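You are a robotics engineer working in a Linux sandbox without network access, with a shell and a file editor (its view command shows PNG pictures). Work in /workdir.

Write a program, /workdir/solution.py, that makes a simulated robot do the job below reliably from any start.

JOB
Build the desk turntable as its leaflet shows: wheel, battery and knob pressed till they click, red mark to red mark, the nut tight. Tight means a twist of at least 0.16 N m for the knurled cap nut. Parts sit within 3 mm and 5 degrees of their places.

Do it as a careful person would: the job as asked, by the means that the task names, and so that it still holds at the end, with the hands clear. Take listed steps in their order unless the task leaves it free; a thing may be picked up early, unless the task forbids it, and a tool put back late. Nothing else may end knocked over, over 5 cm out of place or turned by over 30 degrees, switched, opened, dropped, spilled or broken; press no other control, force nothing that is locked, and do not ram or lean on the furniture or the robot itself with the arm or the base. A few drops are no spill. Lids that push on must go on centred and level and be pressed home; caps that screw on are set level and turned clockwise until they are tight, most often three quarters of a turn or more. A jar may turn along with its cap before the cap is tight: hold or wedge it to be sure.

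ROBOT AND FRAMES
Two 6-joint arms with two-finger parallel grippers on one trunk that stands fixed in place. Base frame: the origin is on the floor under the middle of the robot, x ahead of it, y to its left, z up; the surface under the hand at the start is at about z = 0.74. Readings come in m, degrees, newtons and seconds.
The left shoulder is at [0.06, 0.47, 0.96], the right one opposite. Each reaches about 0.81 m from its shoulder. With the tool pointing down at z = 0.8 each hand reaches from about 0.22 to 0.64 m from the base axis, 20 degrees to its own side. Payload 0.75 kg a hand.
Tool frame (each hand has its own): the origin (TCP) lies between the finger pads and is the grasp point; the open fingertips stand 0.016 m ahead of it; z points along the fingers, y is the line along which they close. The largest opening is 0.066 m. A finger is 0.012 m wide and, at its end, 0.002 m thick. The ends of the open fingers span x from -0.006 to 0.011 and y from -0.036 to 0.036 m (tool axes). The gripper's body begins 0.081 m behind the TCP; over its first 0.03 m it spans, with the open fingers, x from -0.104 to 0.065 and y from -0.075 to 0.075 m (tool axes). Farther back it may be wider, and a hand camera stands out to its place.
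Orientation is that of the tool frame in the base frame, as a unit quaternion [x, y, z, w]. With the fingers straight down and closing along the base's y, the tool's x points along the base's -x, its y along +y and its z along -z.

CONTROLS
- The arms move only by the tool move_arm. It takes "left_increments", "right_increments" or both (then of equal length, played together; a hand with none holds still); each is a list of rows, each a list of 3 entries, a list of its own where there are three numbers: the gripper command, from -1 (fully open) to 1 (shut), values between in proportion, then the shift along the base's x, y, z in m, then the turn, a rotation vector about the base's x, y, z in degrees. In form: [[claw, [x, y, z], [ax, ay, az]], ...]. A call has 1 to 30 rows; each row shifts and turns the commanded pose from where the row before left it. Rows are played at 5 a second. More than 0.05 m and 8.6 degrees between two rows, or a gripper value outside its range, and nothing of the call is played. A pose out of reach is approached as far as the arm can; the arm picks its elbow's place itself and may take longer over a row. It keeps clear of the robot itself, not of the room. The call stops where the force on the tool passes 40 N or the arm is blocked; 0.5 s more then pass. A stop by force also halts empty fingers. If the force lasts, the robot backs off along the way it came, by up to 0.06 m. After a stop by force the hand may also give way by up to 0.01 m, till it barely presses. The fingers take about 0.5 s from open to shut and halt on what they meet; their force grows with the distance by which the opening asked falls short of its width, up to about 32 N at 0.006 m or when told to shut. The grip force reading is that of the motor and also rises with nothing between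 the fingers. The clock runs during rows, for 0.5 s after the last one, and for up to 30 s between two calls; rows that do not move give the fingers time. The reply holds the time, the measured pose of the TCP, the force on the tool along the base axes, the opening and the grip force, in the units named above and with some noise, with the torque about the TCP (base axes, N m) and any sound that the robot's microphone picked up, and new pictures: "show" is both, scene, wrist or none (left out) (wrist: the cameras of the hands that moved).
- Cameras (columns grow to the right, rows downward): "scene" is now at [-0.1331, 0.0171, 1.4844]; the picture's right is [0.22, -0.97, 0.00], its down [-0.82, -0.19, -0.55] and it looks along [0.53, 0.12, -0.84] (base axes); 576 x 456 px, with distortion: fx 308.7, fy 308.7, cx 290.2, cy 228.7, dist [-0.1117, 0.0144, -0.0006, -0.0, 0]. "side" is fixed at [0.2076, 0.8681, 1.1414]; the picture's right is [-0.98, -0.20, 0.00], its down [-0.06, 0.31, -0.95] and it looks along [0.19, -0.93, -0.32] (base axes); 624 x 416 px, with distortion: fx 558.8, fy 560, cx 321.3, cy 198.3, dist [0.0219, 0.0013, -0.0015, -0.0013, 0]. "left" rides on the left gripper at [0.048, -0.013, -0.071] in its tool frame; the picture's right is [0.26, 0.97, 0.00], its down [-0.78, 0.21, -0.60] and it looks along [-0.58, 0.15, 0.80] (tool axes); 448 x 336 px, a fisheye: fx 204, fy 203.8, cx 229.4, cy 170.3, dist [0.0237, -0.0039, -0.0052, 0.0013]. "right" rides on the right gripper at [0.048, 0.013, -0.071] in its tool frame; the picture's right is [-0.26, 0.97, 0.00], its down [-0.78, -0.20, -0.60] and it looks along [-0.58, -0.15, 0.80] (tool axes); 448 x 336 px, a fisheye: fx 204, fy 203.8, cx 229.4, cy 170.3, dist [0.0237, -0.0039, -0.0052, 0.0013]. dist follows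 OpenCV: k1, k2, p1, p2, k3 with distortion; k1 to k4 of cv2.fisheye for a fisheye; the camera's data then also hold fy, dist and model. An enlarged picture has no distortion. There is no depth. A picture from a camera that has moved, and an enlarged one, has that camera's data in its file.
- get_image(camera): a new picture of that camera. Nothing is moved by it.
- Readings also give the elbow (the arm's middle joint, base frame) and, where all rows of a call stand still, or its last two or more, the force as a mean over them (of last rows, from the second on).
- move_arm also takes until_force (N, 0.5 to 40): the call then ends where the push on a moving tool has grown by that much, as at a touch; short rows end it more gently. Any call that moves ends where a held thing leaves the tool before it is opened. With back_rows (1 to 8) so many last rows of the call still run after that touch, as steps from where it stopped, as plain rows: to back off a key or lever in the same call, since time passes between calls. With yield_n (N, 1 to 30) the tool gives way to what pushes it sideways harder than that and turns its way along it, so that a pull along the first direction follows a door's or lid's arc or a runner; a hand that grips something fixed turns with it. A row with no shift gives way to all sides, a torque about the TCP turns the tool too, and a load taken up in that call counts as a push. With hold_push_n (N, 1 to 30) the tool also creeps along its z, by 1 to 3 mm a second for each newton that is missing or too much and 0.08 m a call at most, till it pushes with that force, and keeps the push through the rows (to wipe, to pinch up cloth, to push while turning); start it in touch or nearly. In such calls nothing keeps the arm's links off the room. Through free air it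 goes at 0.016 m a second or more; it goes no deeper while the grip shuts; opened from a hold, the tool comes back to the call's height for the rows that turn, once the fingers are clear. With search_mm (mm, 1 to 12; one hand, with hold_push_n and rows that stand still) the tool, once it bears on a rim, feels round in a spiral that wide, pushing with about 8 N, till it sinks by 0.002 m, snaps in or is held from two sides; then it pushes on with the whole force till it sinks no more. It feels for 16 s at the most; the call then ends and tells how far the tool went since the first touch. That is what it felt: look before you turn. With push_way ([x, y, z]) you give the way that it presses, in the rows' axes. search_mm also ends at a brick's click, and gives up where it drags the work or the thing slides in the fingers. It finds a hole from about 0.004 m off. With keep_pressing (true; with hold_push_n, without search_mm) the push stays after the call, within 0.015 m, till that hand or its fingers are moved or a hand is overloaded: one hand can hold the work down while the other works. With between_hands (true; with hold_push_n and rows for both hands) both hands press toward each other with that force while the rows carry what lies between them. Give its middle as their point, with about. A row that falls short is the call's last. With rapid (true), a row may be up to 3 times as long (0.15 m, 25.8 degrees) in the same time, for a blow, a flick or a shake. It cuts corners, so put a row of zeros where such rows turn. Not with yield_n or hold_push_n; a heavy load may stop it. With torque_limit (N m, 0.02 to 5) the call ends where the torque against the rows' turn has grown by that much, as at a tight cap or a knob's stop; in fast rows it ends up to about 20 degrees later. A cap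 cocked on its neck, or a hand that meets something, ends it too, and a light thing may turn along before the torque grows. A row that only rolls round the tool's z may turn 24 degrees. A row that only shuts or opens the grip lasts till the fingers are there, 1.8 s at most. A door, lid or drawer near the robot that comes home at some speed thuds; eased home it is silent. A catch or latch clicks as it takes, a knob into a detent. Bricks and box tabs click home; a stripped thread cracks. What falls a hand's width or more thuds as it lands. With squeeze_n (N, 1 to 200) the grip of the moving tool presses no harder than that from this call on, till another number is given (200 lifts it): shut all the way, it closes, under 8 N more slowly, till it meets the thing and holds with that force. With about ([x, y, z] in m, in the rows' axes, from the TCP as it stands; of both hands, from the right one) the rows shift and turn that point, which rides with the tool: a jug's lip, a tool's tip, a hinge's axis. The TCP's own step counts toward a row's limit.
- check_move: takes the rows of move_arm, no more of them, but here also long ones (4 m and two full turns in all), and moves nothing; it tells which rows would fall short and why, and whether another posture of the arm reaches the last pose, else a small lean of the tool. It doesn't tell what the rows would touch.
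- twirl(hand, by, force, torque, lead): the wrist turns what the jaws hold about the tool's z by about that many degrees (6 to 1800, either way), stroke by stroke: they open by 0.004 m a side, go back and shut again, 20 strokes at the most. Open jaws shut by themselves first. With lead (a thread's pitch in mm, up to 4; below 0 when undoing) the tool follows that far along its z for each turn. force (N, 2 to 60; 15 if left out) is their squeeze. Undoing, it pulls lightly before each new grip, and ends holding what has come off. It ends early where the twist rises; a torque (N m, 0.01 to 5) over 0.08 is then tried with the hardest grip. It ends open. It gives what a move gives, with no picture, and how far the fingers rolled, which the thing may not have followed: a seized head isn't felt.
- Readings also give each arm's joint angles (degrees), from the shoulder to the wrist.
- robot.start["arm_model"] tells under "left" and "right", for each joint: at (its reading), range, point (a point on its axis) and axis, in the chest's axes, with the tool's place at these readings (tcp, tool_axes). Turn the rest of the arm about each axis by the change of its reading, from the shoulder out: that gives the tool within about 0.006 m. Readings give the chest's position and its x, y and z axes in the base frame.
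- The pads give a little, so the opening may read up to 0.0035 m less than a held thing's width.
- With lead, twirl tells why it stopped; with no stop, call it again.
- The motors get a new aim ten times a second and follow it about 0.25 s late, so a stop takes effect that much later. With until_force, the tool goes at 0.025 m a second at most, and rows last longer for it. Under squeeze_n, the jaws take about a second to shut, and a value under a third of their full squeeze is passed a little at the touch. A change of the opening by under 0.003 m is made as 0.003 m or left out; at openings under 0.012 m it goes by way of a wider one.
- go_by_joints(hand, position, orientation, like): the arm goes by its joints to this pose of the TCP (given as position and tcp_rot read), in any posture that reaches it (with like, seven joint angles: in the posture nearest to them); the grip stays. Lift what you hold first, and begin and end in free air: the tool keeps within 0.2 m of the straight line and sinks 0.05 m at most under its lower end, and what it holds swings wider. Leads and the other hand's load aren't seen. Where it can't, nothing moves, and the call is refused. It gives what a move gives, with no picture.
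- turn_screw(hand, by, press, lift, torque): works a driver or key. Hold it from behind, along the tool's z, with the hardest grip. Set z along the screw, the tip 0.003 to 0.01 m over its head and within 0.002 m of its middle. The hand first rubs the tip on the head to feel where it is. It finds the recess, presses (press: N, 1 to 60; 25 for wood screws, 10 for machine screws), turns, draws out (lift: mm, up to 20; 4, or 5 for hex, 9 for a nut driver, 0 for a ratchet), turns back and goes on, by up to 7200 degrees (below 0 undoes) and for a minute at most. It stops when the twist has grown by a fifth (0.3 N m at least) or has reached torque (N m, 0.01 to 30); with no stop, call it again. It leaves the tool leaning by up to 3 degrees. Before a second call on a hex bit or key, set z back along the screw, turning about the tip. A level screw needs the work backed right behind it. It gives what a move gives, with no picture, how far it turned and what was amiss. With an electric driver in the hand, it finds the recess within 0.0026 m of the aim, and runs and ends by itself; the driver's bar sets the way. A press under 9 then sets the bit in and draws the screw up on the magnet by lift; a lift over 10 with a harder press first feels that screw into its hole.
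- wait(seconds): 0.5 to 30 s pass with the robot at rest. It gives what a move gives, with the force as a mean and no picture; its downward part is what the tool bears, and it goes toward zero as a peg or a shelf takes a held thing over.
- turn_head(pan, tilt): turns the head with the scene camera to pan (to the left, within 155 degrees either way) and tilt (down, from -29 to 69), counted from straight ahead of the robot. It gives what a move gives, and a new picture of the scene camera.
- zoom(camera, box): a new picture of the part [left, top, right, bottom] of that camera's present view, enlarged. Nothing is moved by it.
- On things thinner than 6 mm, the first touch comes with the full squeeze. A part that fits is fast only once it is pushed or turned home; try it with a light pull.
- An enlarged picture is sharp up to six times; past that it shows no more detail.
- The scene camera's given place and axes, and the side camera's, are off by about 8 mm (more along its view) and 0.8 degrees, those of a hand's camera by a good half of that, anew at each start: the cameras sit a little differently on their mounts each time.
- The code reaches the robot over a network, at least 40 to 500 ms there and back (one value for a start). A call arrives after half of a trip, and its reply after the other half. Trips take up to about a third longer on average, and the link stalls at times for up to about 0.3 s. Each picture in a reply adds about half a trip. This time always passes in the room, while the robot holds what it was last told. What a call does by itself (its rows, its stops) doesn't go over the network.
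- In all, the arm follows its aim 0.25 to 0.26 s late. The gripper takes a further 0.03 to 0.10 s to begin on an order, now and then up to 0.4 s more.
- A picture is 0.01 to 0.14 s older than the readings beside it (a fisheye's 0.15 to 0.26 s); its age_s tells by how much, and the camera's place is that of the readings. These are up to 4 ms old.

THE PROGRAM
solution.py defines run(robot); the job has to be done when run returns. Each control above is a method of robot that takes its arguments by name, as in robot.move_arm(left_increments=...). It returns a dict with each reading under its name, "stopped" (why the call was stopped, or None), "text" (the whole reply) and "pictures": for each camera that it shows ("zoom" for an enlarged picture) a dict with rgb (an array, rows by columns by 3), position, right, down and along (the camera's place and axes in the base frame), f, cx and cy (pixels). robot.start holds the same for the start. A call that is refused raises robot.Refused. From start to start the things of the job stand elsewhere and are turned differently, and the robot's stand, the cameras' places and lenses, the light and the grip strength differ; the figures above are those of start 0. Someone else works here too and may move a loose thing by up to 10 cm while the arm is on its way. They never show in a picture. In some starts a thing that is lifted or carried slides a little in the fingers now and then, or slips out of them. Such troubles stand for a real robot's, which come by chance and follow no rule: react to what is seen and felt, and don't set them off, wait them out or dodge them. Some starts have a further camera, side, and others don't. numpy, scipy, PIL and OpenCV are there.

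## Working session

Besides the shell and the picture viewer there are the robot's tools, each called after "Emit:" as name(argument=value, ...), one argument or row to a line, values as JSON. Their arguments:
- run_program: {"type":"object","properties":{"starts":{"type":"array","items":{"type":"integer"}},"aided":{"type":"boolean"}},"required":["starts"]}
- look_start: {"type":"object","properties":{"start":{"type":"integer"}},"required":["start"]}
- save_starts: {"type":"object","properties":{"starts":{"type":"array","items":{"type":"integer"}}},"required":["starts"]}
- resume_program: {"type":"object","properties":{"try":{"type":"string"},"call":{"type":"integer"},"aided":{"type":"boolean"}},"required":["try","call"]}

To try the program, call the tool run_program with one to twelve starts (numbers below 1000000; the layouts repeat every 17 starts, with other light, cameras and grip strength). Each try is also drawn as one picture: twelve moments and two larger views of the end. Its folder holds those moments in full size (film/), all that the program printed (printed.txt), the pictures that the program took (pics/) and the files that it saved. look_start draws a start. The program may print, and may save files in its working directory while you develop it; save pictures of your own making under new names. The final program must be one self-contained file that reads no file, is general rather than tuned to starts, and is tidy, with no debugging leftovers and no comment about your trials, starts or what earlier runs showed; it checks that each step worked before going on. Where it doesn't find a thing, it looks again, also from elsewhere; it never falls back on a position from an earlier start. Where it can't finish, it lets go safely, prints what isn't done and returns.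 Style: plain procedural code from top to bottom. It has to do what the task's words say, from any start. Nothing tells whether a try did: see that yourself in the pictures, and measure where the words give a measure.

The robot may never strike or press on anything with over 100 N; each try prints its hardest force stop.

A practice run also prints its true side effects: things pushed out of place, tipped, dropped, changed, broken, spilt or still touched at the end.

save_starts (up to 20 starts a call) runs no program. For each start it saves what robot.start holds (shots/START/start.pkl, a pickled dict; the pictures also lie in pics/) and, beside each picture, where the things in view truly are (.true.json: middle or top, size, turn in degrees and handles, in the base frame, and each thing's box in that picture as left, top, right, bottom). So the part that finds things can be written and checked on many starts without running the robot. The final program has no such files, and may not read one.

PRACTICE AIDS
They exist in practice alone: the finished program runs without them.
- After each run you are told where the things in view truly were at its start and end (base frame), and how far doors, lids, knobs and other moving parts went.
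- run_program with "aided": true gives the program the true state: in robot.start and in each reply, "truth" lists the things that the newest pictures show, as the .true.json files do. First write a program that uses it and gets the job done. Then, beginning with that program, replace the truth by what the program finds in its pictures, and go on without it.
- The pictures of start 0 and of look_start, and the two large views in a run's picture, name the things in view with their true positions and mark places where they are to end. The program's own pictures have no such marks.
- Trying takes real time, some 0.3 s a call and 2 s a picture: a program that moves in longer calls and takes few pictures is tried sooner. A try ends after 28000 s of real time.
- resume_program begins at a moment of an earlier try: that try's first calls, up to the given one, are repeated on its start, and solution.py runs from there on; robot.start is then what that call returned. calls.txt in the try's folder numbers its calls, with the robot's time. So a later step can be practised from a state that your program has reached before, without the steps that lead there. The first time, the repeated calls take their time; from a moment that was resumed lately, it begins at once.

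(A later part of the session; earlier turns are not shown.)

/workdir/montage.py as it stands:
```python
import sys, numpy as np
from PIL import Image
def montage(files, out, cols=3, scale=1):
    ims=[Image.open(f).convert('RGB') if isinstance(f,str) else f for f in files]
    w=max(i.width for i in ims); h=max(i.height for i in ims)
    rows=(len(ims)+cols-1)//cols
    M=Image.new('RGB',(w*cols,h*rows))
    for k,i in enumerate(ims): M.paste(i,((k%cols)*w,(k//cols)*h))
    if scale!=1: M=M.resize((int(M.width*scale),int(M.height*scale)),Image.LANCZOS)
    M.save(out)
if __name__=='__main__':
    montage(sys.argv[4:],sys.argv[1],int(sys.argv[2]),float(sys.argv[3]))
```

View /workdir/v/a.png

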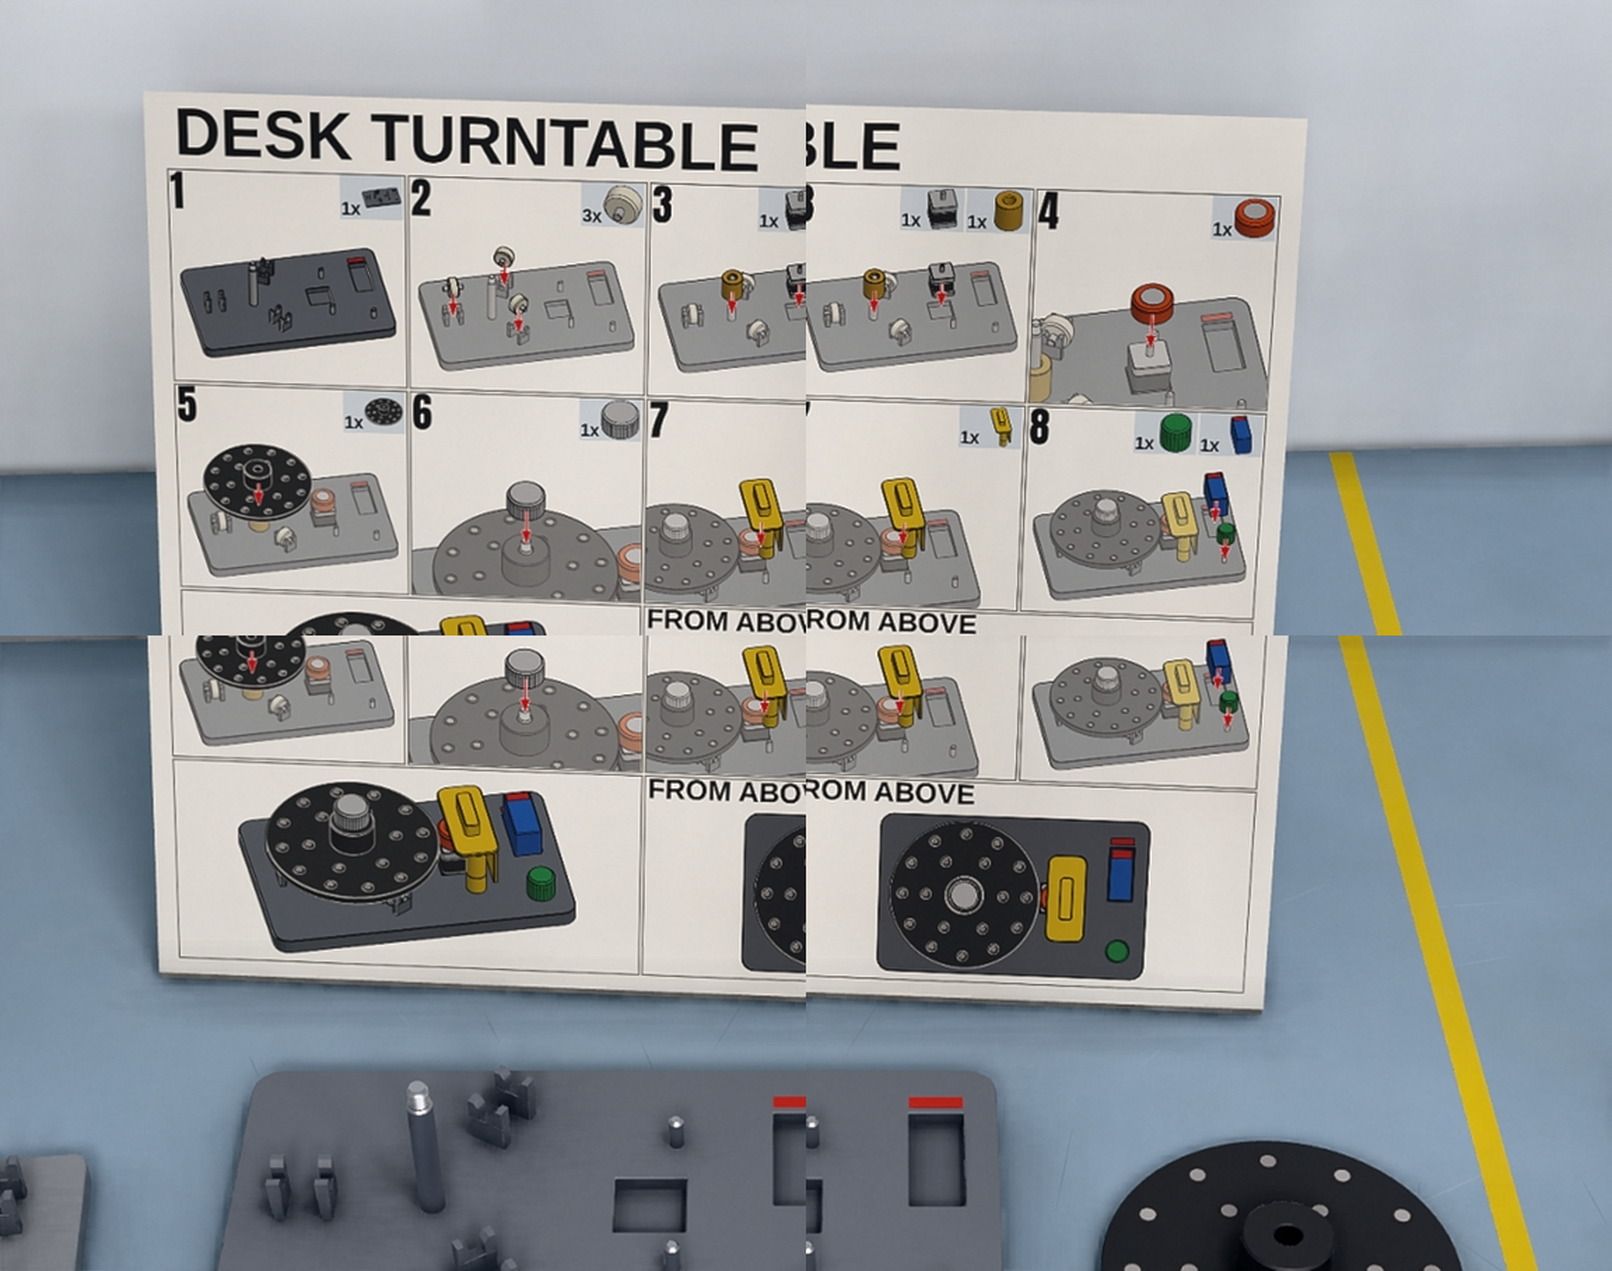

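View /workdir/v/b.png

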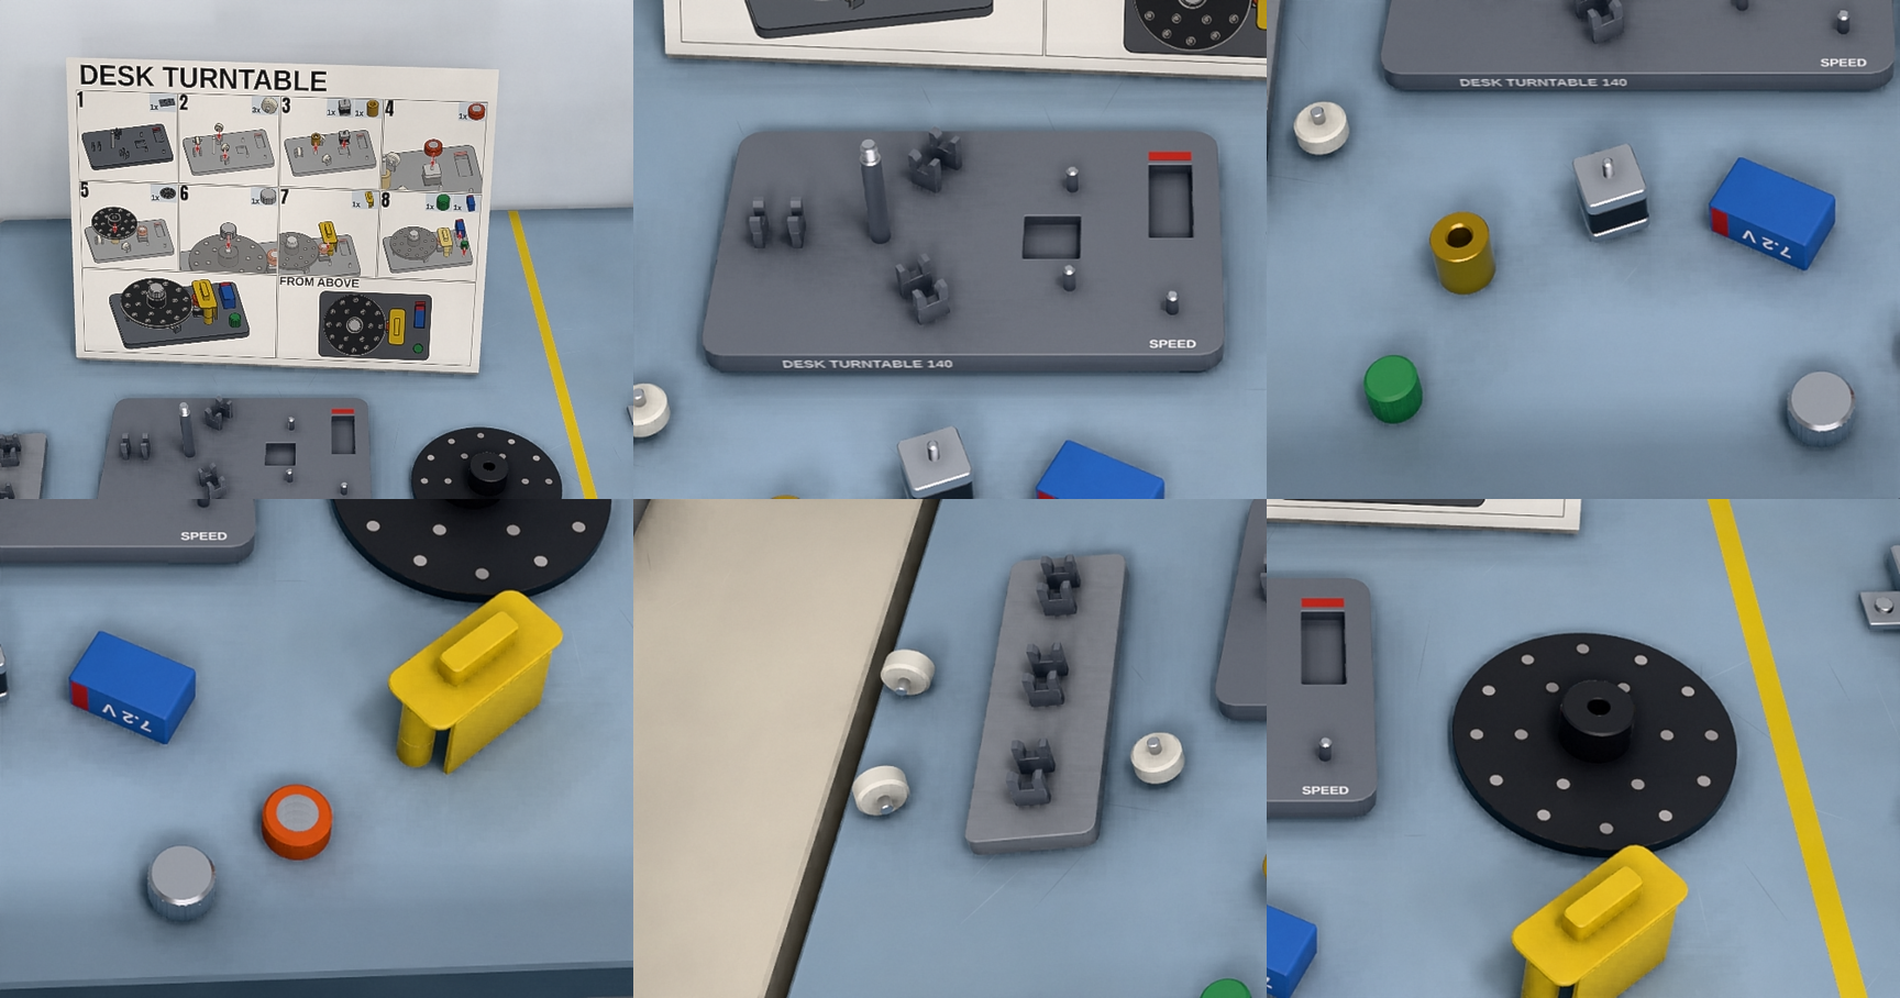

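```bash
cd /workdir; python3 - <<'E'
import json,glob,os,pickle
names=['turntable base','roller holder','dotted platter','wheel guard','battery pack','brass bearing','stepper motor','drive wheel','knurled cap nut','speed knob','roller']
T={}
for s in range(17):
    seen={}
    for f in glob.glob(f'/workdir/shots/{s}/pics/*.true.json'):
        for t in json.load(open(f))['things']:
            seen[(t['name'],tuple(t['centre']))]=t
    T[s]=seen
for n in names:
    print(n)
    for s in range(17):
        print('  ',s,' | '.join(f"{c[0]:.3f} {c[1]:.3f} {c[2]:.3f} y{t['yaw']:.0f} t{t['tilt']}" for (m,c),t in sorted(T[s].items()) if m==n))
print(set(m for s in T for (m,c) in T[s]))
for s in range(17):
    st=pickle.load(open(f'shots/{s}/start.pkl','rb'))
    print(s,list(st['pictures']),st['left_position'],st['right_position'],st['head pan, tilt'],st['arm_model']['left']['point'][1],st['chest position'],[ (round(p['f']),p['rgb'].shape[:2]) for p in st['pictures'].values()])
E
```

```text
turntable base
   0 0.540 0.070 0.781 y-92 t0
   1 0.500 0.032 0.781 y-78 t0
   2 0.534 -0.006 0.781 y-105 t0
   3 0.493 0.116 0.781 y-92 t0
   4 0.566 0.009 0.781 y-90 t0
   5 0.517 0.010 0.781 y-92 t0
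   6 0.537 0.007 0.781 y-89 t0
   7 0.523 -0.015 0.781 y-90 t0
   8 0.544 -0.074 0.781 y-76 t0
   9 0.484 -0.009 0.781 y-81 t0
   10 0.556 -0.020 0.781 y-88 t0
   11 0.560 -0.001 0.781 y-83 t0
   12 0.543 0.002 0.781 y-80 t0
   13 0.551 -0.027 0.781 y-81 t0
   14 0.548 -0.017 0.781 y76 t0
   15 0.473 0.035 0.781 y-90 t0
   16 0.536 -0.021 0.781 y-86 t0
roller holder
   0 
   1 0.486 0.231 0.756 y-88 t0
   2 
   3 
   4 0.523 0.185 0.756 y-90 t0
   5 0.523 0.185 0.756 y-90 t0
   6 0.561 0.201 0.756 y-88 t0
   7 0.501 0.182 0.756 y-87 t0
   8 0.523 0.135 0.756 y-90 t0
   9 0.473 0.185 0.756 y-90 t0
   10 
   11 0.531 0.195 0.756 y-98 t0
   12 0.523 0.185 0.756 y-90 t0
   13 0.562 0.176 0.756 y-105 t0
   14 0.523 0.185 0.756 y-90 t0
   15 0.473 0.235 0.756 y-90 t0
   16 0.523 0.185 0.756 y-90 t0
dotted platter
   0 0.503 -0.162 0.755 y-92 t0
   1 0.505 -0.222 0.755 y-102 t0
   2 0.576 -0.264 0.755 y-81 t0
   3 0.447 -0.149 0.755 y161 t0
   4 0.590 -0.272 0.755 y101 t0
   5 0.579 -0.270 0.755 y-167 t0
   6 0.532 -0.262 0.755 y-38 t0
   7 0.526 -0.237 0.755 y98 t0
   8 0.530 -0.316 0.755 y-167 t0
   9 0.498 -0.281 0.755 y-9 t0
   10 0.540 -0.269 0.755 y-141 t0
   11 0.556 -0.260 0.755 y-98 t0
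   12 0.433 -0.288 0.755 y158 t0
   13 0.535 -0.285 0.755 y139 t0
   14 0.590 -0.314 0.755 y0 t0
   15 0.520 -0.213 0.755 y32 t0
   16 0.525 -0.303 0.755 y-174 t0
wheel guard
   0 0.373 -0.143 0.768 y-143 t0
   1 0.317 -0.039 0.768 y-76 t0
   2 0.339 -0.088 0.768 y-102 t0
   3 0.325 0.048 0.768 y-90 t0
   4 0.423 -0.020 0.768 y-36 t0
   5 0.328 -0.097 0.768 y-57 t0
   6 0.345 -0.112 0.768 y85 t0
   7 0.321 -0.032 0.768 y36 t0
   8 0.367 -0.323 0.768 y58 t0
   9 0.328 -0.120 0.768 y-80 t0
   10 0.353 -0.173 0.768 y54 t0
   11 0.416 -0.320 0.768 y-51 t0
   12 0.312 -0.111 0.768 y39 t0
   13 0.364 -0.226 0.768 y-67 t0
   14 0.379 -0.167 0.768 y-86 t0
   15 0.270 0.243 0.768 y162 t0
   16 0.409 -0.094 0.768 y-177 t0
battery pack
   0 0.385 0.009 0.751 y-29 t90
   1 0.325 -0.111 0.751 y120 t90
   2 0.444 -0.285 0.751 y27 t90
   3 0.302 -0.151 0.751 y116 t90
   4 0.445 -0.155 0.751 y82 t90
   5 0.351 -0.290 0.751 y104 t90
   6 0.368 -0.319 0.751 y42 t90
   7 0.311 -0.347 0.751 y-171 t90
   8 0.383 -0.060 0.751 y166 t90
   9 0.316 -0.183 0.751 y-106 t90
   10 0.394 -0.256 0.751 y-164 t90
   11 0.302 -0.339 0.751 y-138 t90
   12 0.290 -0.201 0.751 y-179 t90
   13 0.411 0.080 0.751 y31 t90
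   14 0.459 -0.316 0.751 y111 t90
   15 0.319 -0.130 0.751 y-178 t90
   16 0.414 -0.197 0.751 y7 t90
brass bearing
   0 0.367 0.147 0.754 y-140 t0
   1 0.358 0.183 0.754 y6 t0
   2 0.374 0.176 0.754 y161 t0
   3 0.350 0.390 0.754 y-129 t0
   4 0.306 0.173 0.754 y122 t0
   5 0.328 0.219 0.754 y115 t0
   6 0.413 -0.011 0.754 y-4 t0
   7 0.321 0.169 0.754 y-29 t0
   8 0.298 0.164 0.754 y25 t0
   9 0.337 0.227 0.754 y-109 t0
   10 0.280 0.190 0.754 y-93 t0
   11 0.371 0.198 0.754 y-178 t0
   12 0.318 0.225 0.754 y-114 t0
   13 0.330 0.221 0.754 y-108 t0
   14 0.313 0.219 0.754 y-89 t0
   15 0.279 0.056 0.754 y26 t0
   16 0.333 0.008 0.754 y-22 t0
stepper motor
   0 0.395 0.082 0.760 y-71 t0
   1 0.350 0.234 0.760 y-71 t0
   2 0.311 0.219 0.760 y100 t0
   3 0.359 -0.001 0.760 y-82 t0
   4 0.349 0.003 0.760 y-89 t0
   5 0.644 -0.017 0.760 y141 t0
   6 0.361 -0.223 0.760 y15 t0
   7 0.295 0.049 0.760 y33 t0
   8 0.379 -0.219 0.760 y-160 t0
   9 0.303 0.132 0.760 y114 t0
   10 0.535 0.241 0.760 y-61 t0
   11 0.392 -0.026 0.760 y177 t0
   12 0.310 0.032 0.760 y114 t0
   13 0.361 -0.110 0.760 y180 t0
   14 0.441 -0.233 0.760 y-85 t0
   15 0.332 0.072 0.760 y20 t0
   16 0.293 0.088 0.760 y42 t0
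drive wheel
   0 0.315 -0.060 0.747 y167 t0
   1 0.244 0.205 0.747 y-89 t0
   2 0.350 0.035 0.747 y95 t0
   3 0.245 0.207 0.747 y-145 t0
   4 0.436 0.097 0.747 y172 t0
   5 0.316 0.118 0.747 y-159 t0
   6 0.401 0.122 0.747 y141 t0
   7 0.375 0.083 0.747 y10 t0
   8 0.330 0.108 0.747 y134 t0
   9 0.262 0.234 0.747 y-52 t0
   10 0.399 0.128 0.747 y134 t0
   11 0.350 0.150 0.747 y-5 t0
   12 0.414 0.034 0.747 y8 t0
   13 0.338 0.019 0.747 y2 t0
   14 0.377 0.054 0.747 y65 t0
   15 0.305 -0.035 0.747 y70 t0
   16 0.389 0.215 0.747 y48 t0
knurled cap nut
   0 0.288 -0.010 0.748 y14 t0
   1 0.242 0.264 0.748 y97 t0
   2 0.300 -0.258 0.748 y-19 t0
   3 0.269 -0.017 0.748 y116 t0
   4 0.406 -0.213 0.748 y159 t0
   5 0.307 0.038 0.748 y54 t0
   6 0.339 0.018 0.748 y-88 t0
   7 0.393 -0.049 0.748 y64 t0
   8 0.343 0.011 0.748 y99 t0
   9 0.267 0.011 0.748 y-41 t0
   10 0.411 -0.014 0.748 y-10 t0
   11 0.439 0.015 0.748 y-173 t0
   12 0.405 -0.104 0.748 y86 t0
   13 0.400 -0.054 0.748 y78 t0
   14 0.353 -0.252 0.748 y175 t0
   15 0.378 -0.183 0.748 y-51 t0
   16 0.414 0.069 0.748 y-44 t0
speed knob
   0 0.303 0.171 0.750 y161 t0
   1 0.275 -0.172 0.750 y-175 t0
   2 0.379 -0.163 0.750 y-127 t0
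   3 0.262 -0.086 0.750 y27 t0
   4 0.317 -0.174 0.750 y-130 t0
   5 0.329 -0.213 0.750 y28 t0
   6 0.424 0.041 0.750 y-110 t0
   7 0.381 -0.232 0.750 y90 t0
   8 0.383 -0.128 0.750 y-41 t0
   9 0.317 -0.250 0.750 y-159 t0
   10 0.444 -0.094 0.750 y74 t0
   11 0.385 -0.223 0.750 y-57 t0
   12 0.625 -0.174 0.750 y173 t0
   13 0.285 -0.187 0.750 y-84 t0
   14 0.288 -0.006 0.750 y-20 t0
   15 0.314 -0.191 0.750 y-50 t0
   16 0.358 -0.128 0.750 y85 t0
roller
   0 0.425 0.349 0.752 y26 t0 | 0.439 0.220 0.753 y10 t90 | 0.498 0.353 0.752 y-3 t0
   1 0.349 0.093 0.752 y148 t0 | 0.444 0.256 0.764 y-12 t0 | 0.489 0.256 0.764 y-30 t0
   2 0.295 0.096 0.752 y-108 t0 | 0.337 0.104 0.752 y78 t0 | 0.540 0.245 0.752 y138 t0
   3 0.273 0.140 0.752 y128 t0 | 0.340 0.108 0.752 y-111 t0 | 0.349 0.270 0.764 y-52 t11
   4 0.440 0.242 0.752 y-133 t0 | 0.493 0.170 0.764 y58 t34 | 0.610 0.177 0.764 y145 t11
   5 0.369 0.088 0.752 y-62 t0 | 0.561 0.242 0.752 y54 t0 | 0.628 -0.086 0.752 y-71 t0
   6 0.302 0.188 0.752 y-103 t0 | 0.382 0.248 0.752 y151 t0 | 0.456 0.242 0.751 y17 t68
   7 0.351 0.059 0.752 y175 t0 | 0.433 0.226 0.752 y32 t0 | 0.637 0.110 0.752 y-12 t0
   8 0.360 0.087 0.752 y-20 t0 | 0.382 0.187 0.752 y-162 t0 | 0.608 0.187 0.752 y17 t0
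   9 0.296 0.061 0.752 y167 t0 | 0.325 -0.019 0.752 y-98 t0 | 0.510 0.236 0.752 y71 t0
   10 0.346 0.063 0.752 y177 t0 | 0.369 0.202 0.752 y79 t0 | 0.431 0.194 0.752 y90 t0
   11 0.317 0.052 0.752 y121 t0 | 0.331 0.254 0.752 y121 t0 | 0.660 0.229 0.751 y49 t112
   12 0.386 0.203 0.752 y67 t0 | 0.415 0.253 0.752 y29 t0 | 0.541 0.237 0.752 y-74 t0
   13 0.309 0.129 0.752 y-130 t0 | 0.530 0.110 0.752 y45 t34 | 0.620 0.216 0.751 y-122 t49
   14 0.306 0.104 0.752 y-148 t0 | 0.405 0.185 0.752 y-100 t0 | 0.567 0.248 0.752 y-123 t0
   15 0.347 0.247 0.752 y-178 t0 | 0.522 0.190 0.751 y-114 t127 | 0.585 0.245 0.752 y-117 t0
   16 0.330 -0.054 0.752 y31 t0 | 0.341 0.228 0.752 y90 t0 | 0.360 0.077 0.752 y-29 t0
{'drive wheel', 'laser module', 'battery pack', 'speed knob', 'white plug', 'laser window', 'wheel guard', 'roller holder', 'copper heat sink', 'green plug', 'brass bearing', 'turntable base', 'stepper motor', 'roller', 'dotted platter', 'knurled cap nut'}
0 ['scene', 'right', 'left', 'side'] [0.3121, 0.1667, 1.0917] [0.3312, -0.1244, 1.027] [13.0, 56.9] [0.06, 0.47, 0.0] [0.0001, 0.0, 0.9601] [(309, (456, 576)), (204, (336, 448)), (204, (336, 448)), (559, (416, 624))]
1 ['scene', 'right', 'left', 'side'] [0.4157, 0.3066, 1.0021] [0.2865, -0.0453, 1.0608] [2.4, 54.2] [0.06, 0.47, 0.0] [-0.0, 0.0001, 0.9599] [(320, (456, 576)), (204, (336, 448)), (204, (336, 448)), (576, (416, 624))]
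2 ['scene', 'right', 'left', 'side'] [0.2782, 0.0833, 1.0889] [0.4088, -0.2578, 1.0429] [5.2, 46.3] [0.06, 0.47, 0.0] [-0.0001, 0.0001, 0.96] [(314, (456, 576)), (204, (336, 448)), (204, (336, 448)), (576, (416, 624))]
3 ['scene', 'right', 'left', 'side'] [0.3041, 0.1819, 1.0932] [0.35, -0.0535, 1.0161] [14.9, 45.4] [0.06, 0.47, 0.0] [0.0, 0.0001, 0.96] [(278, (456, 576)), (204, (336, 448)), (204, (336, 448)), (520, (416, 624))]
4 ['scene', 'right', 'left', 'side'] [0.326, 0.139, 1.0519] [0.3135, -0.1649, 1.0929] [4.5, 60.1] [0.06, 0.47, 0.0] [-0.0001, 0.0002, 0.9601] [(286, (456, 576)), (204, (336, 448)), (204, (336, 448)), (576, (416, 624))]
5 ['scene', 'right', 'left', 'side'] [0.3335, 0.1201, 1.0307] [0.2758, -0.0898, 1.0526] [2.3, 56.3] [0.06, 0.47, 0.0] [-0.0001, -0.0, 0.9601] [(321, (456, 576)), (204, (336, 448)), (204, (336, 448)), (576, (416, 624))]
6 ['scene', 'right', 'left', 'side'] [0.3728, 0.1905, 1.0258] [0.3278, -0.1336, 1.025] [-16.1, 51.1] [0.06, 0.47, 0.0] [0.0001, -0.0, 0.96] [(320, (456, 576)), (204, (336, 448)), (204, (336, 448)), (576, (416, 624))]
7 ['scene', 'right', 'left', 'side'] [0.3232, 0.1459, 1.0398] [0.3059, -0.1784, 1.095] [-4.5, 60.6] [0.06, 0.47, 0.0] [-0.0, 0.0001, 0.96] [(291, (456, 576)), (204, (336, 448)), (204, (336, 448)), (489, (416, 624))]
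8 ['scene', 'right', 'left', 'side'] [0.3436, 0.085, 1.0342] [0.3503, -0.2289, 1.0727] [-13.5, 59.1] [0.06, 0.47, 0.0] [0.0, 0.0001, 0.9601] [(281, (456, 576)), (204, (336, 448)), (204, (336, 448)), (542, (416, 624))]
9 ['scene', 'right', 'left', 'side'] [0.3449, 0.0785, 1.0137] [0.3027, -0.1848, 1.0873] [-2.1, 54.1] [0.06, 0.47, 0.0] [-0.0001, -0.0, 0.96] [(300, (456, 576)), (204, (336, 448)), (204, (336, 448)), (576, (416, 624))]
10 ['scene', 'right', 'left', 'side'] [0.268, 0.1105, 1.0757] [0.3486, -0.2315, 1.0566] [5.9, 48.5] [0.06, 0.47, 0.0] [-0.0, 0.0, 0.9599] [(309, (456, 576)), (204, (336, 448)), (204, (336, 448)), (576, (416, 624))]
11 ['scene', 'right', 'left', 'side'] [0.3711, 0.1933, 1.0062] [0.3776, -0.179, 0.9981] [-2.8, 46.8] [0.06, 0.47, 0.0] [0.0, -0.0001, 0.96] [(313, (456, 576)), (204, (336, 448)), (204, (336, 448)), (576, (416, 624))]
12 ['scene', 'right', 'left', 'side'] [0.3267, 0.1366, 0.9976] [0.307, -0.1763, 1.0824] [-7.2, 42.3] [0.06, 0.47, 0.0] [0.0, -0.0001, 0.9603] [(309, (456, 576)), (204, (336, 448)), (204, (336, 448)), (555, (416, 624))]
13 ['scene', 'right', 'left', 'side'] [0.3393, 0.1012, 1.0115] [0.3122, -0.1673, 1.0829] [-15.0, 50.4] [0.06, 0.47, 0.0] [0.0001, 0.0, 0.96] [(305, (456, 576)), (204, (336, 448)), (204, (336, 448)), (576, (416, 624))]
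14 ['scene', 'right', 'left', 'side'] [0.3965, 0.1322, 0.972] [0.3825, -0.2747, 1.0539] [-5.0, 58.6] [0.06, 0.47, 0.0] [0.0, 0.0, 0.9599] [(298, (456, 576)), (204, (336, 448)), (204, (336, 448)), (576, (416, 624))]
15 ['scene', 'right', 'left', 'side'] [0.3926, 0.1435, 0.971] [0.3756, -0.1835, 1.018] [-11.3, 58.9] [0.06, 0.47, 0.0] [-0.0, 0.0001, 0.9599] [(313, (456, 576)), (204, (336, 448)), (204, (336, 448)), (558, (416, 624))]
16 ['scene', 'right', 'left', 'side'] [0.3817, 0.1701, 0.9712] [0.3157, -0.1607, 1.0965] [-5.4, 45.1] [0.06, 0.47, 0.0] [-0.0, -0.0001, 0.9601] [(313, (456, 576)), (204, (336, 448)), (204, (336, 448)), (576, (416, 624))]
```

```bash
cd /workdir; python3 montage.py v/a.png 3 1 shots/{0,1,2,3,4,5,6,7,8}/pics/000_scene.png;  python3 montage.py v/b.png 3 1 shots/{9,10,11,12,13,14,15,16}/pics/000_scene.png
```

```text
(no output)
```

View /workdir/v/a.png

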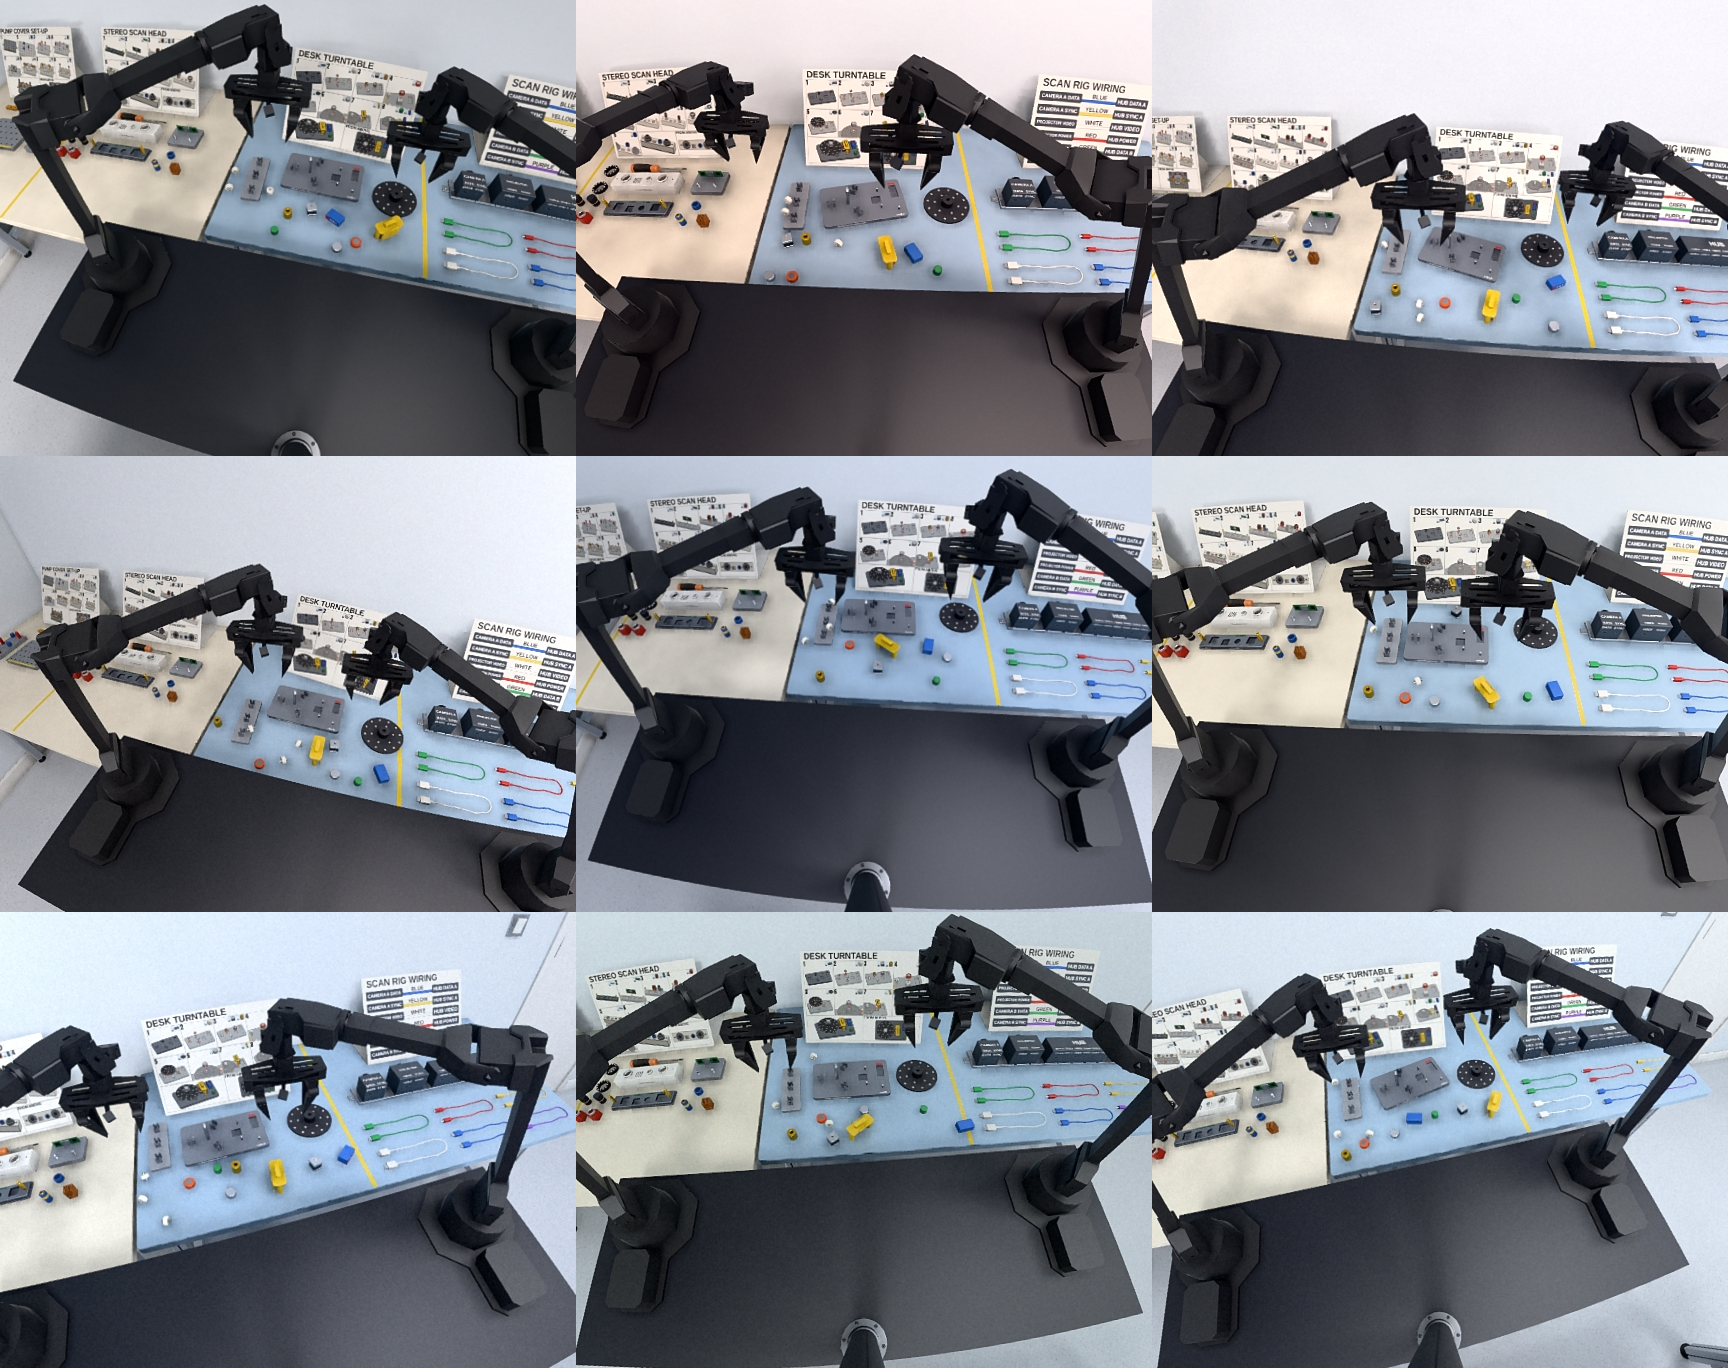

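View /workdir/v/b.png

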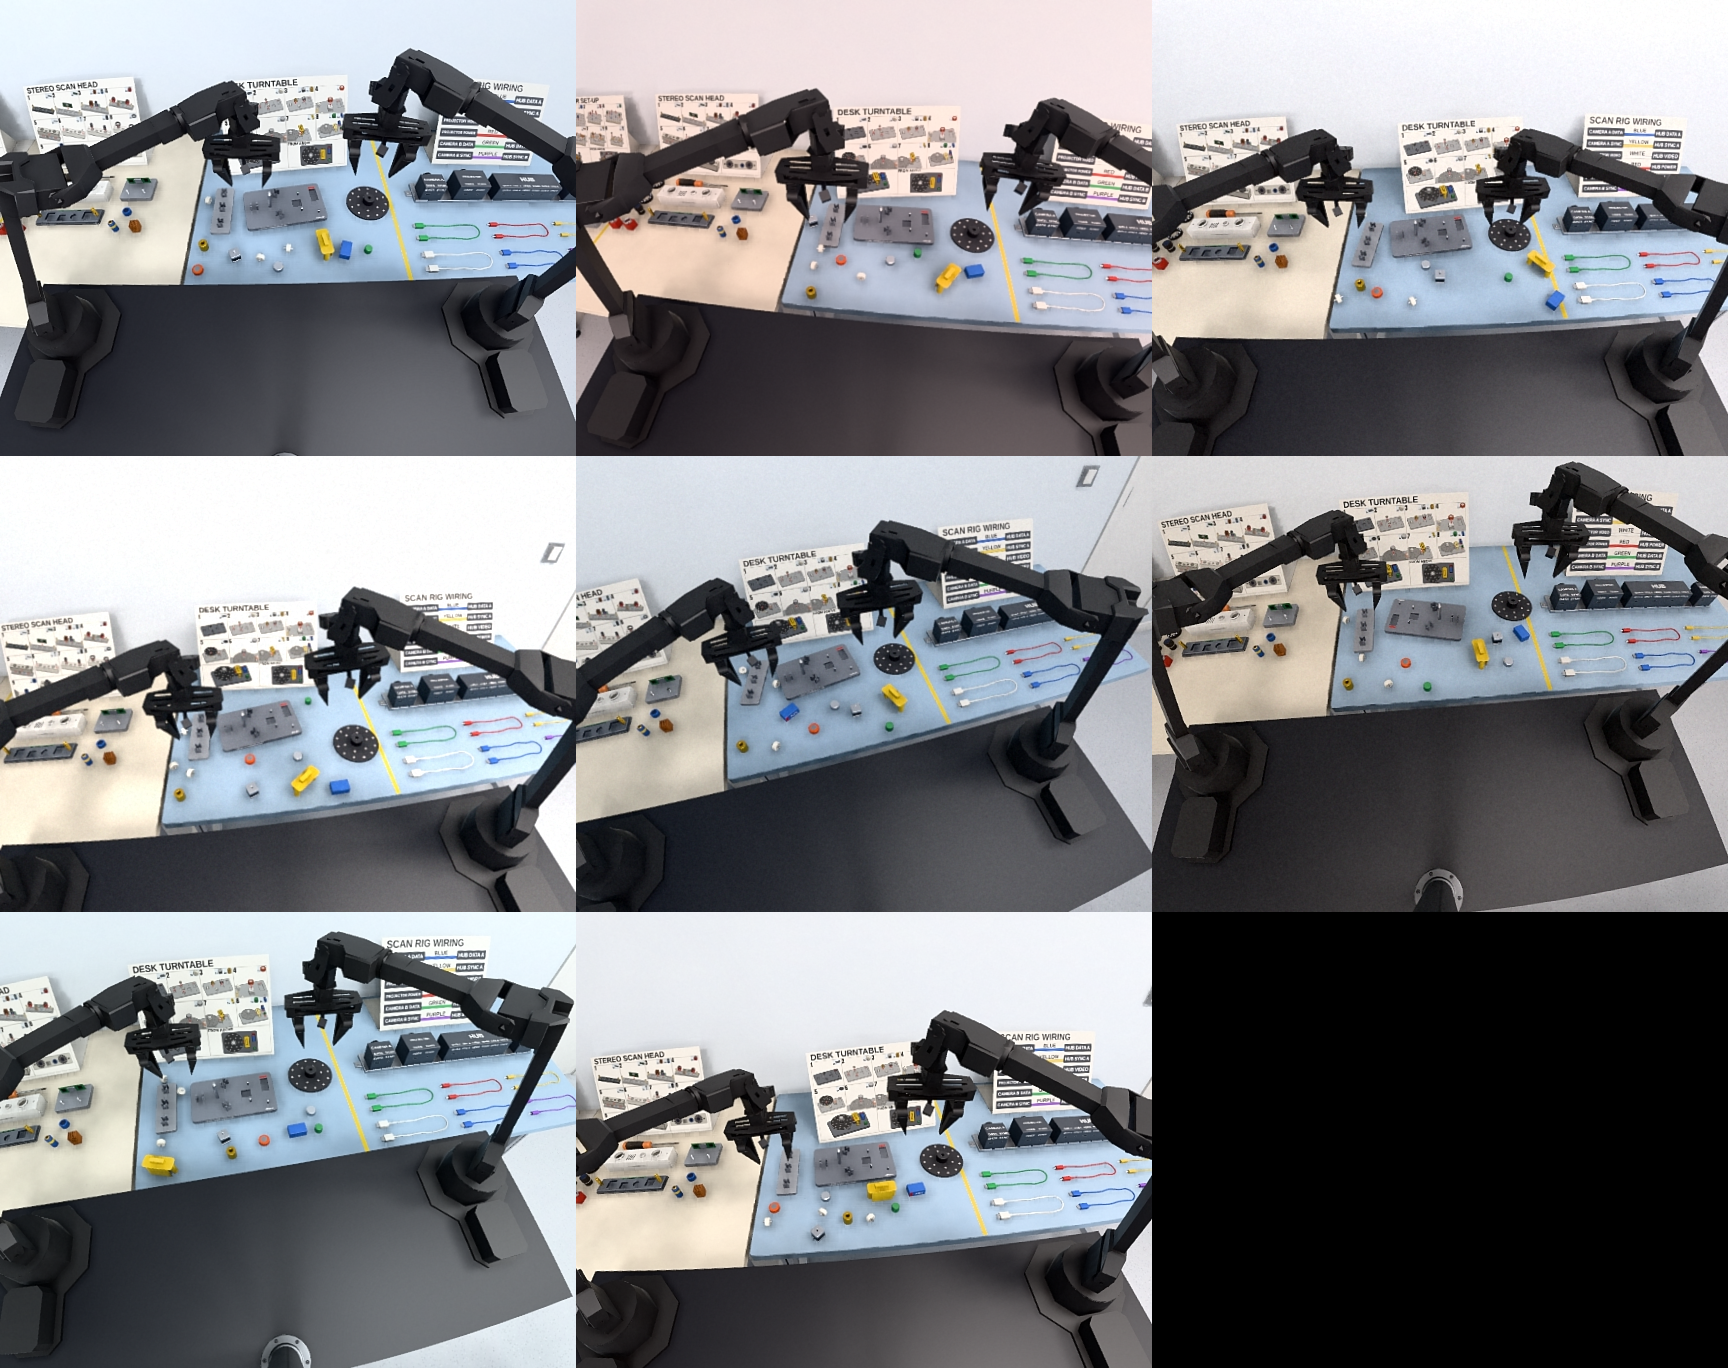

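```bash
cd /workdir; mkdir -p dev; cat > dev/x0.py <<'E'
import numpy as np, pickle, os, time, sys
from scipy.spatial.transform import Rotation as Rot
LOG=[]
def down(yaw=0,tilt=0):
    # yaw: direction the camera looks to (deg), tilt: fingers lean to that direction
    R0=np.array([[-1,0,0],[0,1,0],[0,0,-1.]])
    return Rot.from_euler('z',yaw,degrees=True).as_matrix()@Rot.from_euler('y',-tilt,degrees=True).as_matrix()@R0
class X:
    def __init__(s,robot):
        s.r=robot; s.last=robot.start
        s.cmd={h:(np.array(robot.start[h+'_position']),Rot.from_quat(robot.start[h+'_tcp_rot']).as_matrix()) for h in('left','right')}
        s.g={'left':-1,'right':-1}
    def call(s,name,**k):
        t=time.time(); r=getattr(s.r,name)(**k); LOG.append((name,k,r,{h:(p.copy(),R.copy()) for h,(p,R) in s.cmd.items()},time.time()-t))
        if 'left_position' in r: s.last=r
        return r
    def go(s,h,p,R,step=0.03,still=0,**k):
        p0,R0=s.cmd[h]; d=np.array(p)-p0; w=Rot.from_matrix(R@R0.T).as_rotvec(degrees=True)
        n=int(max(1,np.ceil(np.linalg.norm(d)/step),np.ceil(np.linalg.norm(w)/7)))
        rows=[[s.g[h],(d/n).tolist(),(w/n).tolist()]]*n+[[s.g[h],[0,0,0],[0,0,0]]]*still
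        s.cmd[h]=(np.array(p,float),R)
        while rows:
            r=s.call('move_arm',**{h+'_increments':rows[:30]},**k); rows=rows[30:]
        e=np.array(r[h+'_position'])-p; er=Rot.from_matrix(Rot.from_quat(r[h+'_tcp_rot']).as_matrix()@R.T).as_rotvec(degrees=True)
        print(h,np.round(p,4),'err',np.round(e*1000,1),np.round(er,1),'F',r[h+'_wrist_force'],'q',r[h+'_joint angles'],r['stopped'],r['time_s'])
        return r
def save():
    pickle.dump(LOG,open('log.pkl','wb'))
E
cat dev/x0.py > solution.py; cat >> solution.py <<'E'
def run(robot):
    print(os.getcwd(),os.listdir('.'),os.path.exists('/workdir/dev/x0.py'),os.cpu_count(),sys.version)
    t=time.process_time(); a=np.random.rand(1000,1000); a@a; print('matmul',time.process_time()-t)
    x=X(robot)
    x.go('right',[0.3,-0.4,1.0],down(0))
    x.go('left',[0.42,0.15,0.92],down(-30))
    r=x.call('wait',seconds=1); print(r['text'])
    r=x.call('wait',seconds=3); print(r['left_position'])
    p=np.array([0.42,0.15,0.92])
    for ax in range(3):
        for d in [1,1,1,1,1,1,-1,-1,-1,-1,-1,-1,-1,-1,1,1]:
            p[ax]+=d*0.001
            x.go('left',p.copy(),down(-30))
    r=x.call('get_image',camera='left'); print(r['text'], r.keys())
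    for box in ([0,0,448,336],[112,84,336,252],[168,126,280,210],[187,140,261,196],[0,0,112,84],[200,100,240,260]):
        r=x.call('zoom',camera='left',box=box); print(r['text'],{k:(v if k!='rgb' else v.shape) for k,v in r['pictures']['zoom'].items()})
    r=x.call('check_move',left_increments=[[-1,[0.2,-0.15,-0.1],[0,0,0]]]); print(r)
    print([ (l[0],round(l[4],2)) for l in LOG])
    save()
E
```

```text
(no output)
```

Emit:
run_program(
  starts=[0],
  aided=true,
)

```text
start 0: the program ran to its end; ended at 54 s after 60 calls; force stops 0; side effects: none; picture: runs/004_start0/film.png
truly, at the start (base frame, m): turntable base middle [0.54, 0.07, 0.781], turned -92.0 degrees; roller middle [0.498, 0.353, 0.752], turned -3.0 degrees; roller middle [0.425, 0.349, 0.752], turned 26.0 degrees; roller middle [0.439, 0.22, 0.753], turned 10.0 degrees; brass bearing middle [0.367, 0.147, 0.754], turned -140.0 degrees; stepper motor middle [0.395, 0.082, 0.76], turned -71.0 degrees; dotted platter middle [0.503, -0.162, 0.755], turned -92.0 degrees; wheel guard middle [0.373, -0.143, 0.768], turned -143.0 degrees; drive wheel middle [0.315, -0.06, 0.747], turned 167.0 degrees; knurled cap nut middle [0.288, -0.01, 0.748], turned 14.0 degrees; battery pack middle [0.385, 0.009, 0.751], turned -29.0 degrees; speed knob middle [0.303, 0.171, 0.75], turned 161.0 degrees; white plug middle [0.346, -0.329, 0.746], turned 0.0 degrees; white plug middle [0.3, -0.329, 0.746], turned 0.0 degrees; green plug middle [0.405, -0.329, 0.745], turned 0.0 degrees; green plug middle [0.451, -0.329, 0.745], turned 0.0 degrees
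truly, at the end (base frame, m): turntable base middle [0.54, 0.07, 0.781], turned -92.0 degrees; roller middle [0.498, 0.353, 0.752], turned -3.0 degrees; roller middle [0.425, 0.349, 0.752], turned 26.0 degrees; roller middle [0.439, 0.22, 0.753], turned 10.0 degrees; brass bearing middle [0.367, 0.147, 0.754], turned -140.0 degrees; stepper motor middle [0.395, 0.082, 0.76], turned -71.0 degrees; dotted platter middle [0.503, -0.162, 0.755], turned -92.0 degrees; wheel guard middle [0.373, -0.143, 0.768], turned -143.0 degrees; drive wheel middle [0.315, -0.06, 0.747], turned 167.0 degrees; knurled cap nut middle [0.288, -0.01, 0.748], turned 14.0 degrees; battery pack middle [0.385, 0.009, 0.751], turned -29.0 degrees; speed knob middle [0.303, 0.171, 0.75], turned 161.0 degrees; roller holder middle [0.485, 0.28, 0.756], turned -86.0 degrees; white lead middle [0.323, -0.444, 0.743]; white plug middle [0.3, -0.329, 0.746], turned 0.0 degrees; white plug middle [0.346, -0.329, 0.746], turned 0.0 degrees
}, {'name': 'wheel guard', 'centre': [0.373, -0.143, 0.768], 'size': [0.036, 0.082, 0.056], 'yaw': -143.0, 'tilt': 0, 'foot_top_z': [0.74, 0.796]}, {'name': 'drive wheel', 'centre': [0.315, -0.06, 0.747], 'size': [0.03, 0.03, 0.014], 'yaw': 167.0, 'tilt': 0, 'foot_top_z': [0.74, 0.754]}, {'name': 'knurled cap nut', 'centre': [0.288, -0.01, 0.748], 'size': [0.028, 0.028, 0.016], 'yaw': 14.0, 'tilt': 0, 'foot_top_z': [0.74, 0.756]}, {'name': 'battery pack', 'centre': [0.385, 0.009, 0.751], 'size': [0.022, 0.05, 0.03], 'yaw': -29.0, 'tilt': 90, 'foot_top_z': [0.74, 0.762]}, {'name': 'speed knob', 'centre': [0.303, 0.171, 0.75], 'size': [0.022, 0.022, 0.02], 'yaw': 161.0, 'tilt': 0, 'foot_top_z': [0.74, 0.76]}, {'name': 'roller holder', 'centre': [0.485, 0.28, 0.756], 'size':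 [0.06, 0.18, 0.032], 'yaw': -86.0, 'tilt': 0, 'foot_top_z': [0.74, 0.772]}, {'name': 'white lead', 'centre': [0.323, -0.444, 0.743], 'corners': [[0.3, -0.35, 0.746], [0.308, -0.518, 0.742], [0.341, -0.521, 0.742], [0.346, -0.35, 0.746]], 'top_z': 0.747}, {'name': 'white plug', 'centre': [0.3, -0.329, 0.746], 'size': [0.02, 0.012, 0.046], 'yaw': 0.0, 'tilt': 90, 'foot_top_z': [0.74, 0.752]}, {'name': 'white plug', 'centre': [0.346, -0.329, 0.746], 'size': [0.02, 0.012, 0.046], 'yaw': 0.0, 'tilt': 90, 'foot_top_z': [0.74, 0.752]}], 'pictures': {}}
[('move_arm', 3.0), ('move_arm', 2.58), ('wait', 1.78), ('wait', 4.04), ('move_arm', 0.92), ('move_arm', 0.97), ('move_arm', 0.88), ('move_arm', 0.57), ('move_arm', 0.65), ('move_arm', 0.7), ('move_arm', 0.69), ('move_arm', 0.69), ('move_arm', 1.21), ('move_arm', 0.84), ('move_arm', 0.41), ('move_arm', 0.42), ('move_arm', 0.5), ('move_arm', 0.41), ('move_arm', 1.17), ('move_arm', 0.81), ('move_arm', 0.47), ('move_arm', 0.4), ('move_arm', 0.42), ('move_arm', 0.45), ('move_arm', 1.07), ('move_arm', 0.82), ('move_arm', 0.79), ('move_arm', 0.89), ('move_arm', 0.62), ('move_arm', 0.48), ('move_arm', 0.95), ('move_arm', 0.6), ('move_arm', 0.61), ('move_arm', 0.56), ('move_arm', 0.44), ('move_arm', 0.53), ('move_arm', 0.78), ('move_arm', 0.59), ('move_arm', 0.62), ('move_arm', 0.68), ('move_arm', 0.53), ('move_arm', 0.49), ('move_arm', 0.82), ('move_arm', 0.7), ('move_arm', 0.65), ('move_arm', 0.64), ('move_arm', 0.71), ('move_arm', 0.61), ('move_arm', 1.15), ('move_arm', 0.77), ('move_arm', 0.76), ('move_arm', 0.75), ('get_image', 0.93), ('zoom', 0.7), ('zoom', 0.71), ('zoom', 0.68), ('zoom', 0.63), ('zoom', 0.53), ('zoom', 0.84), ('check_move', 0.37)]
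```

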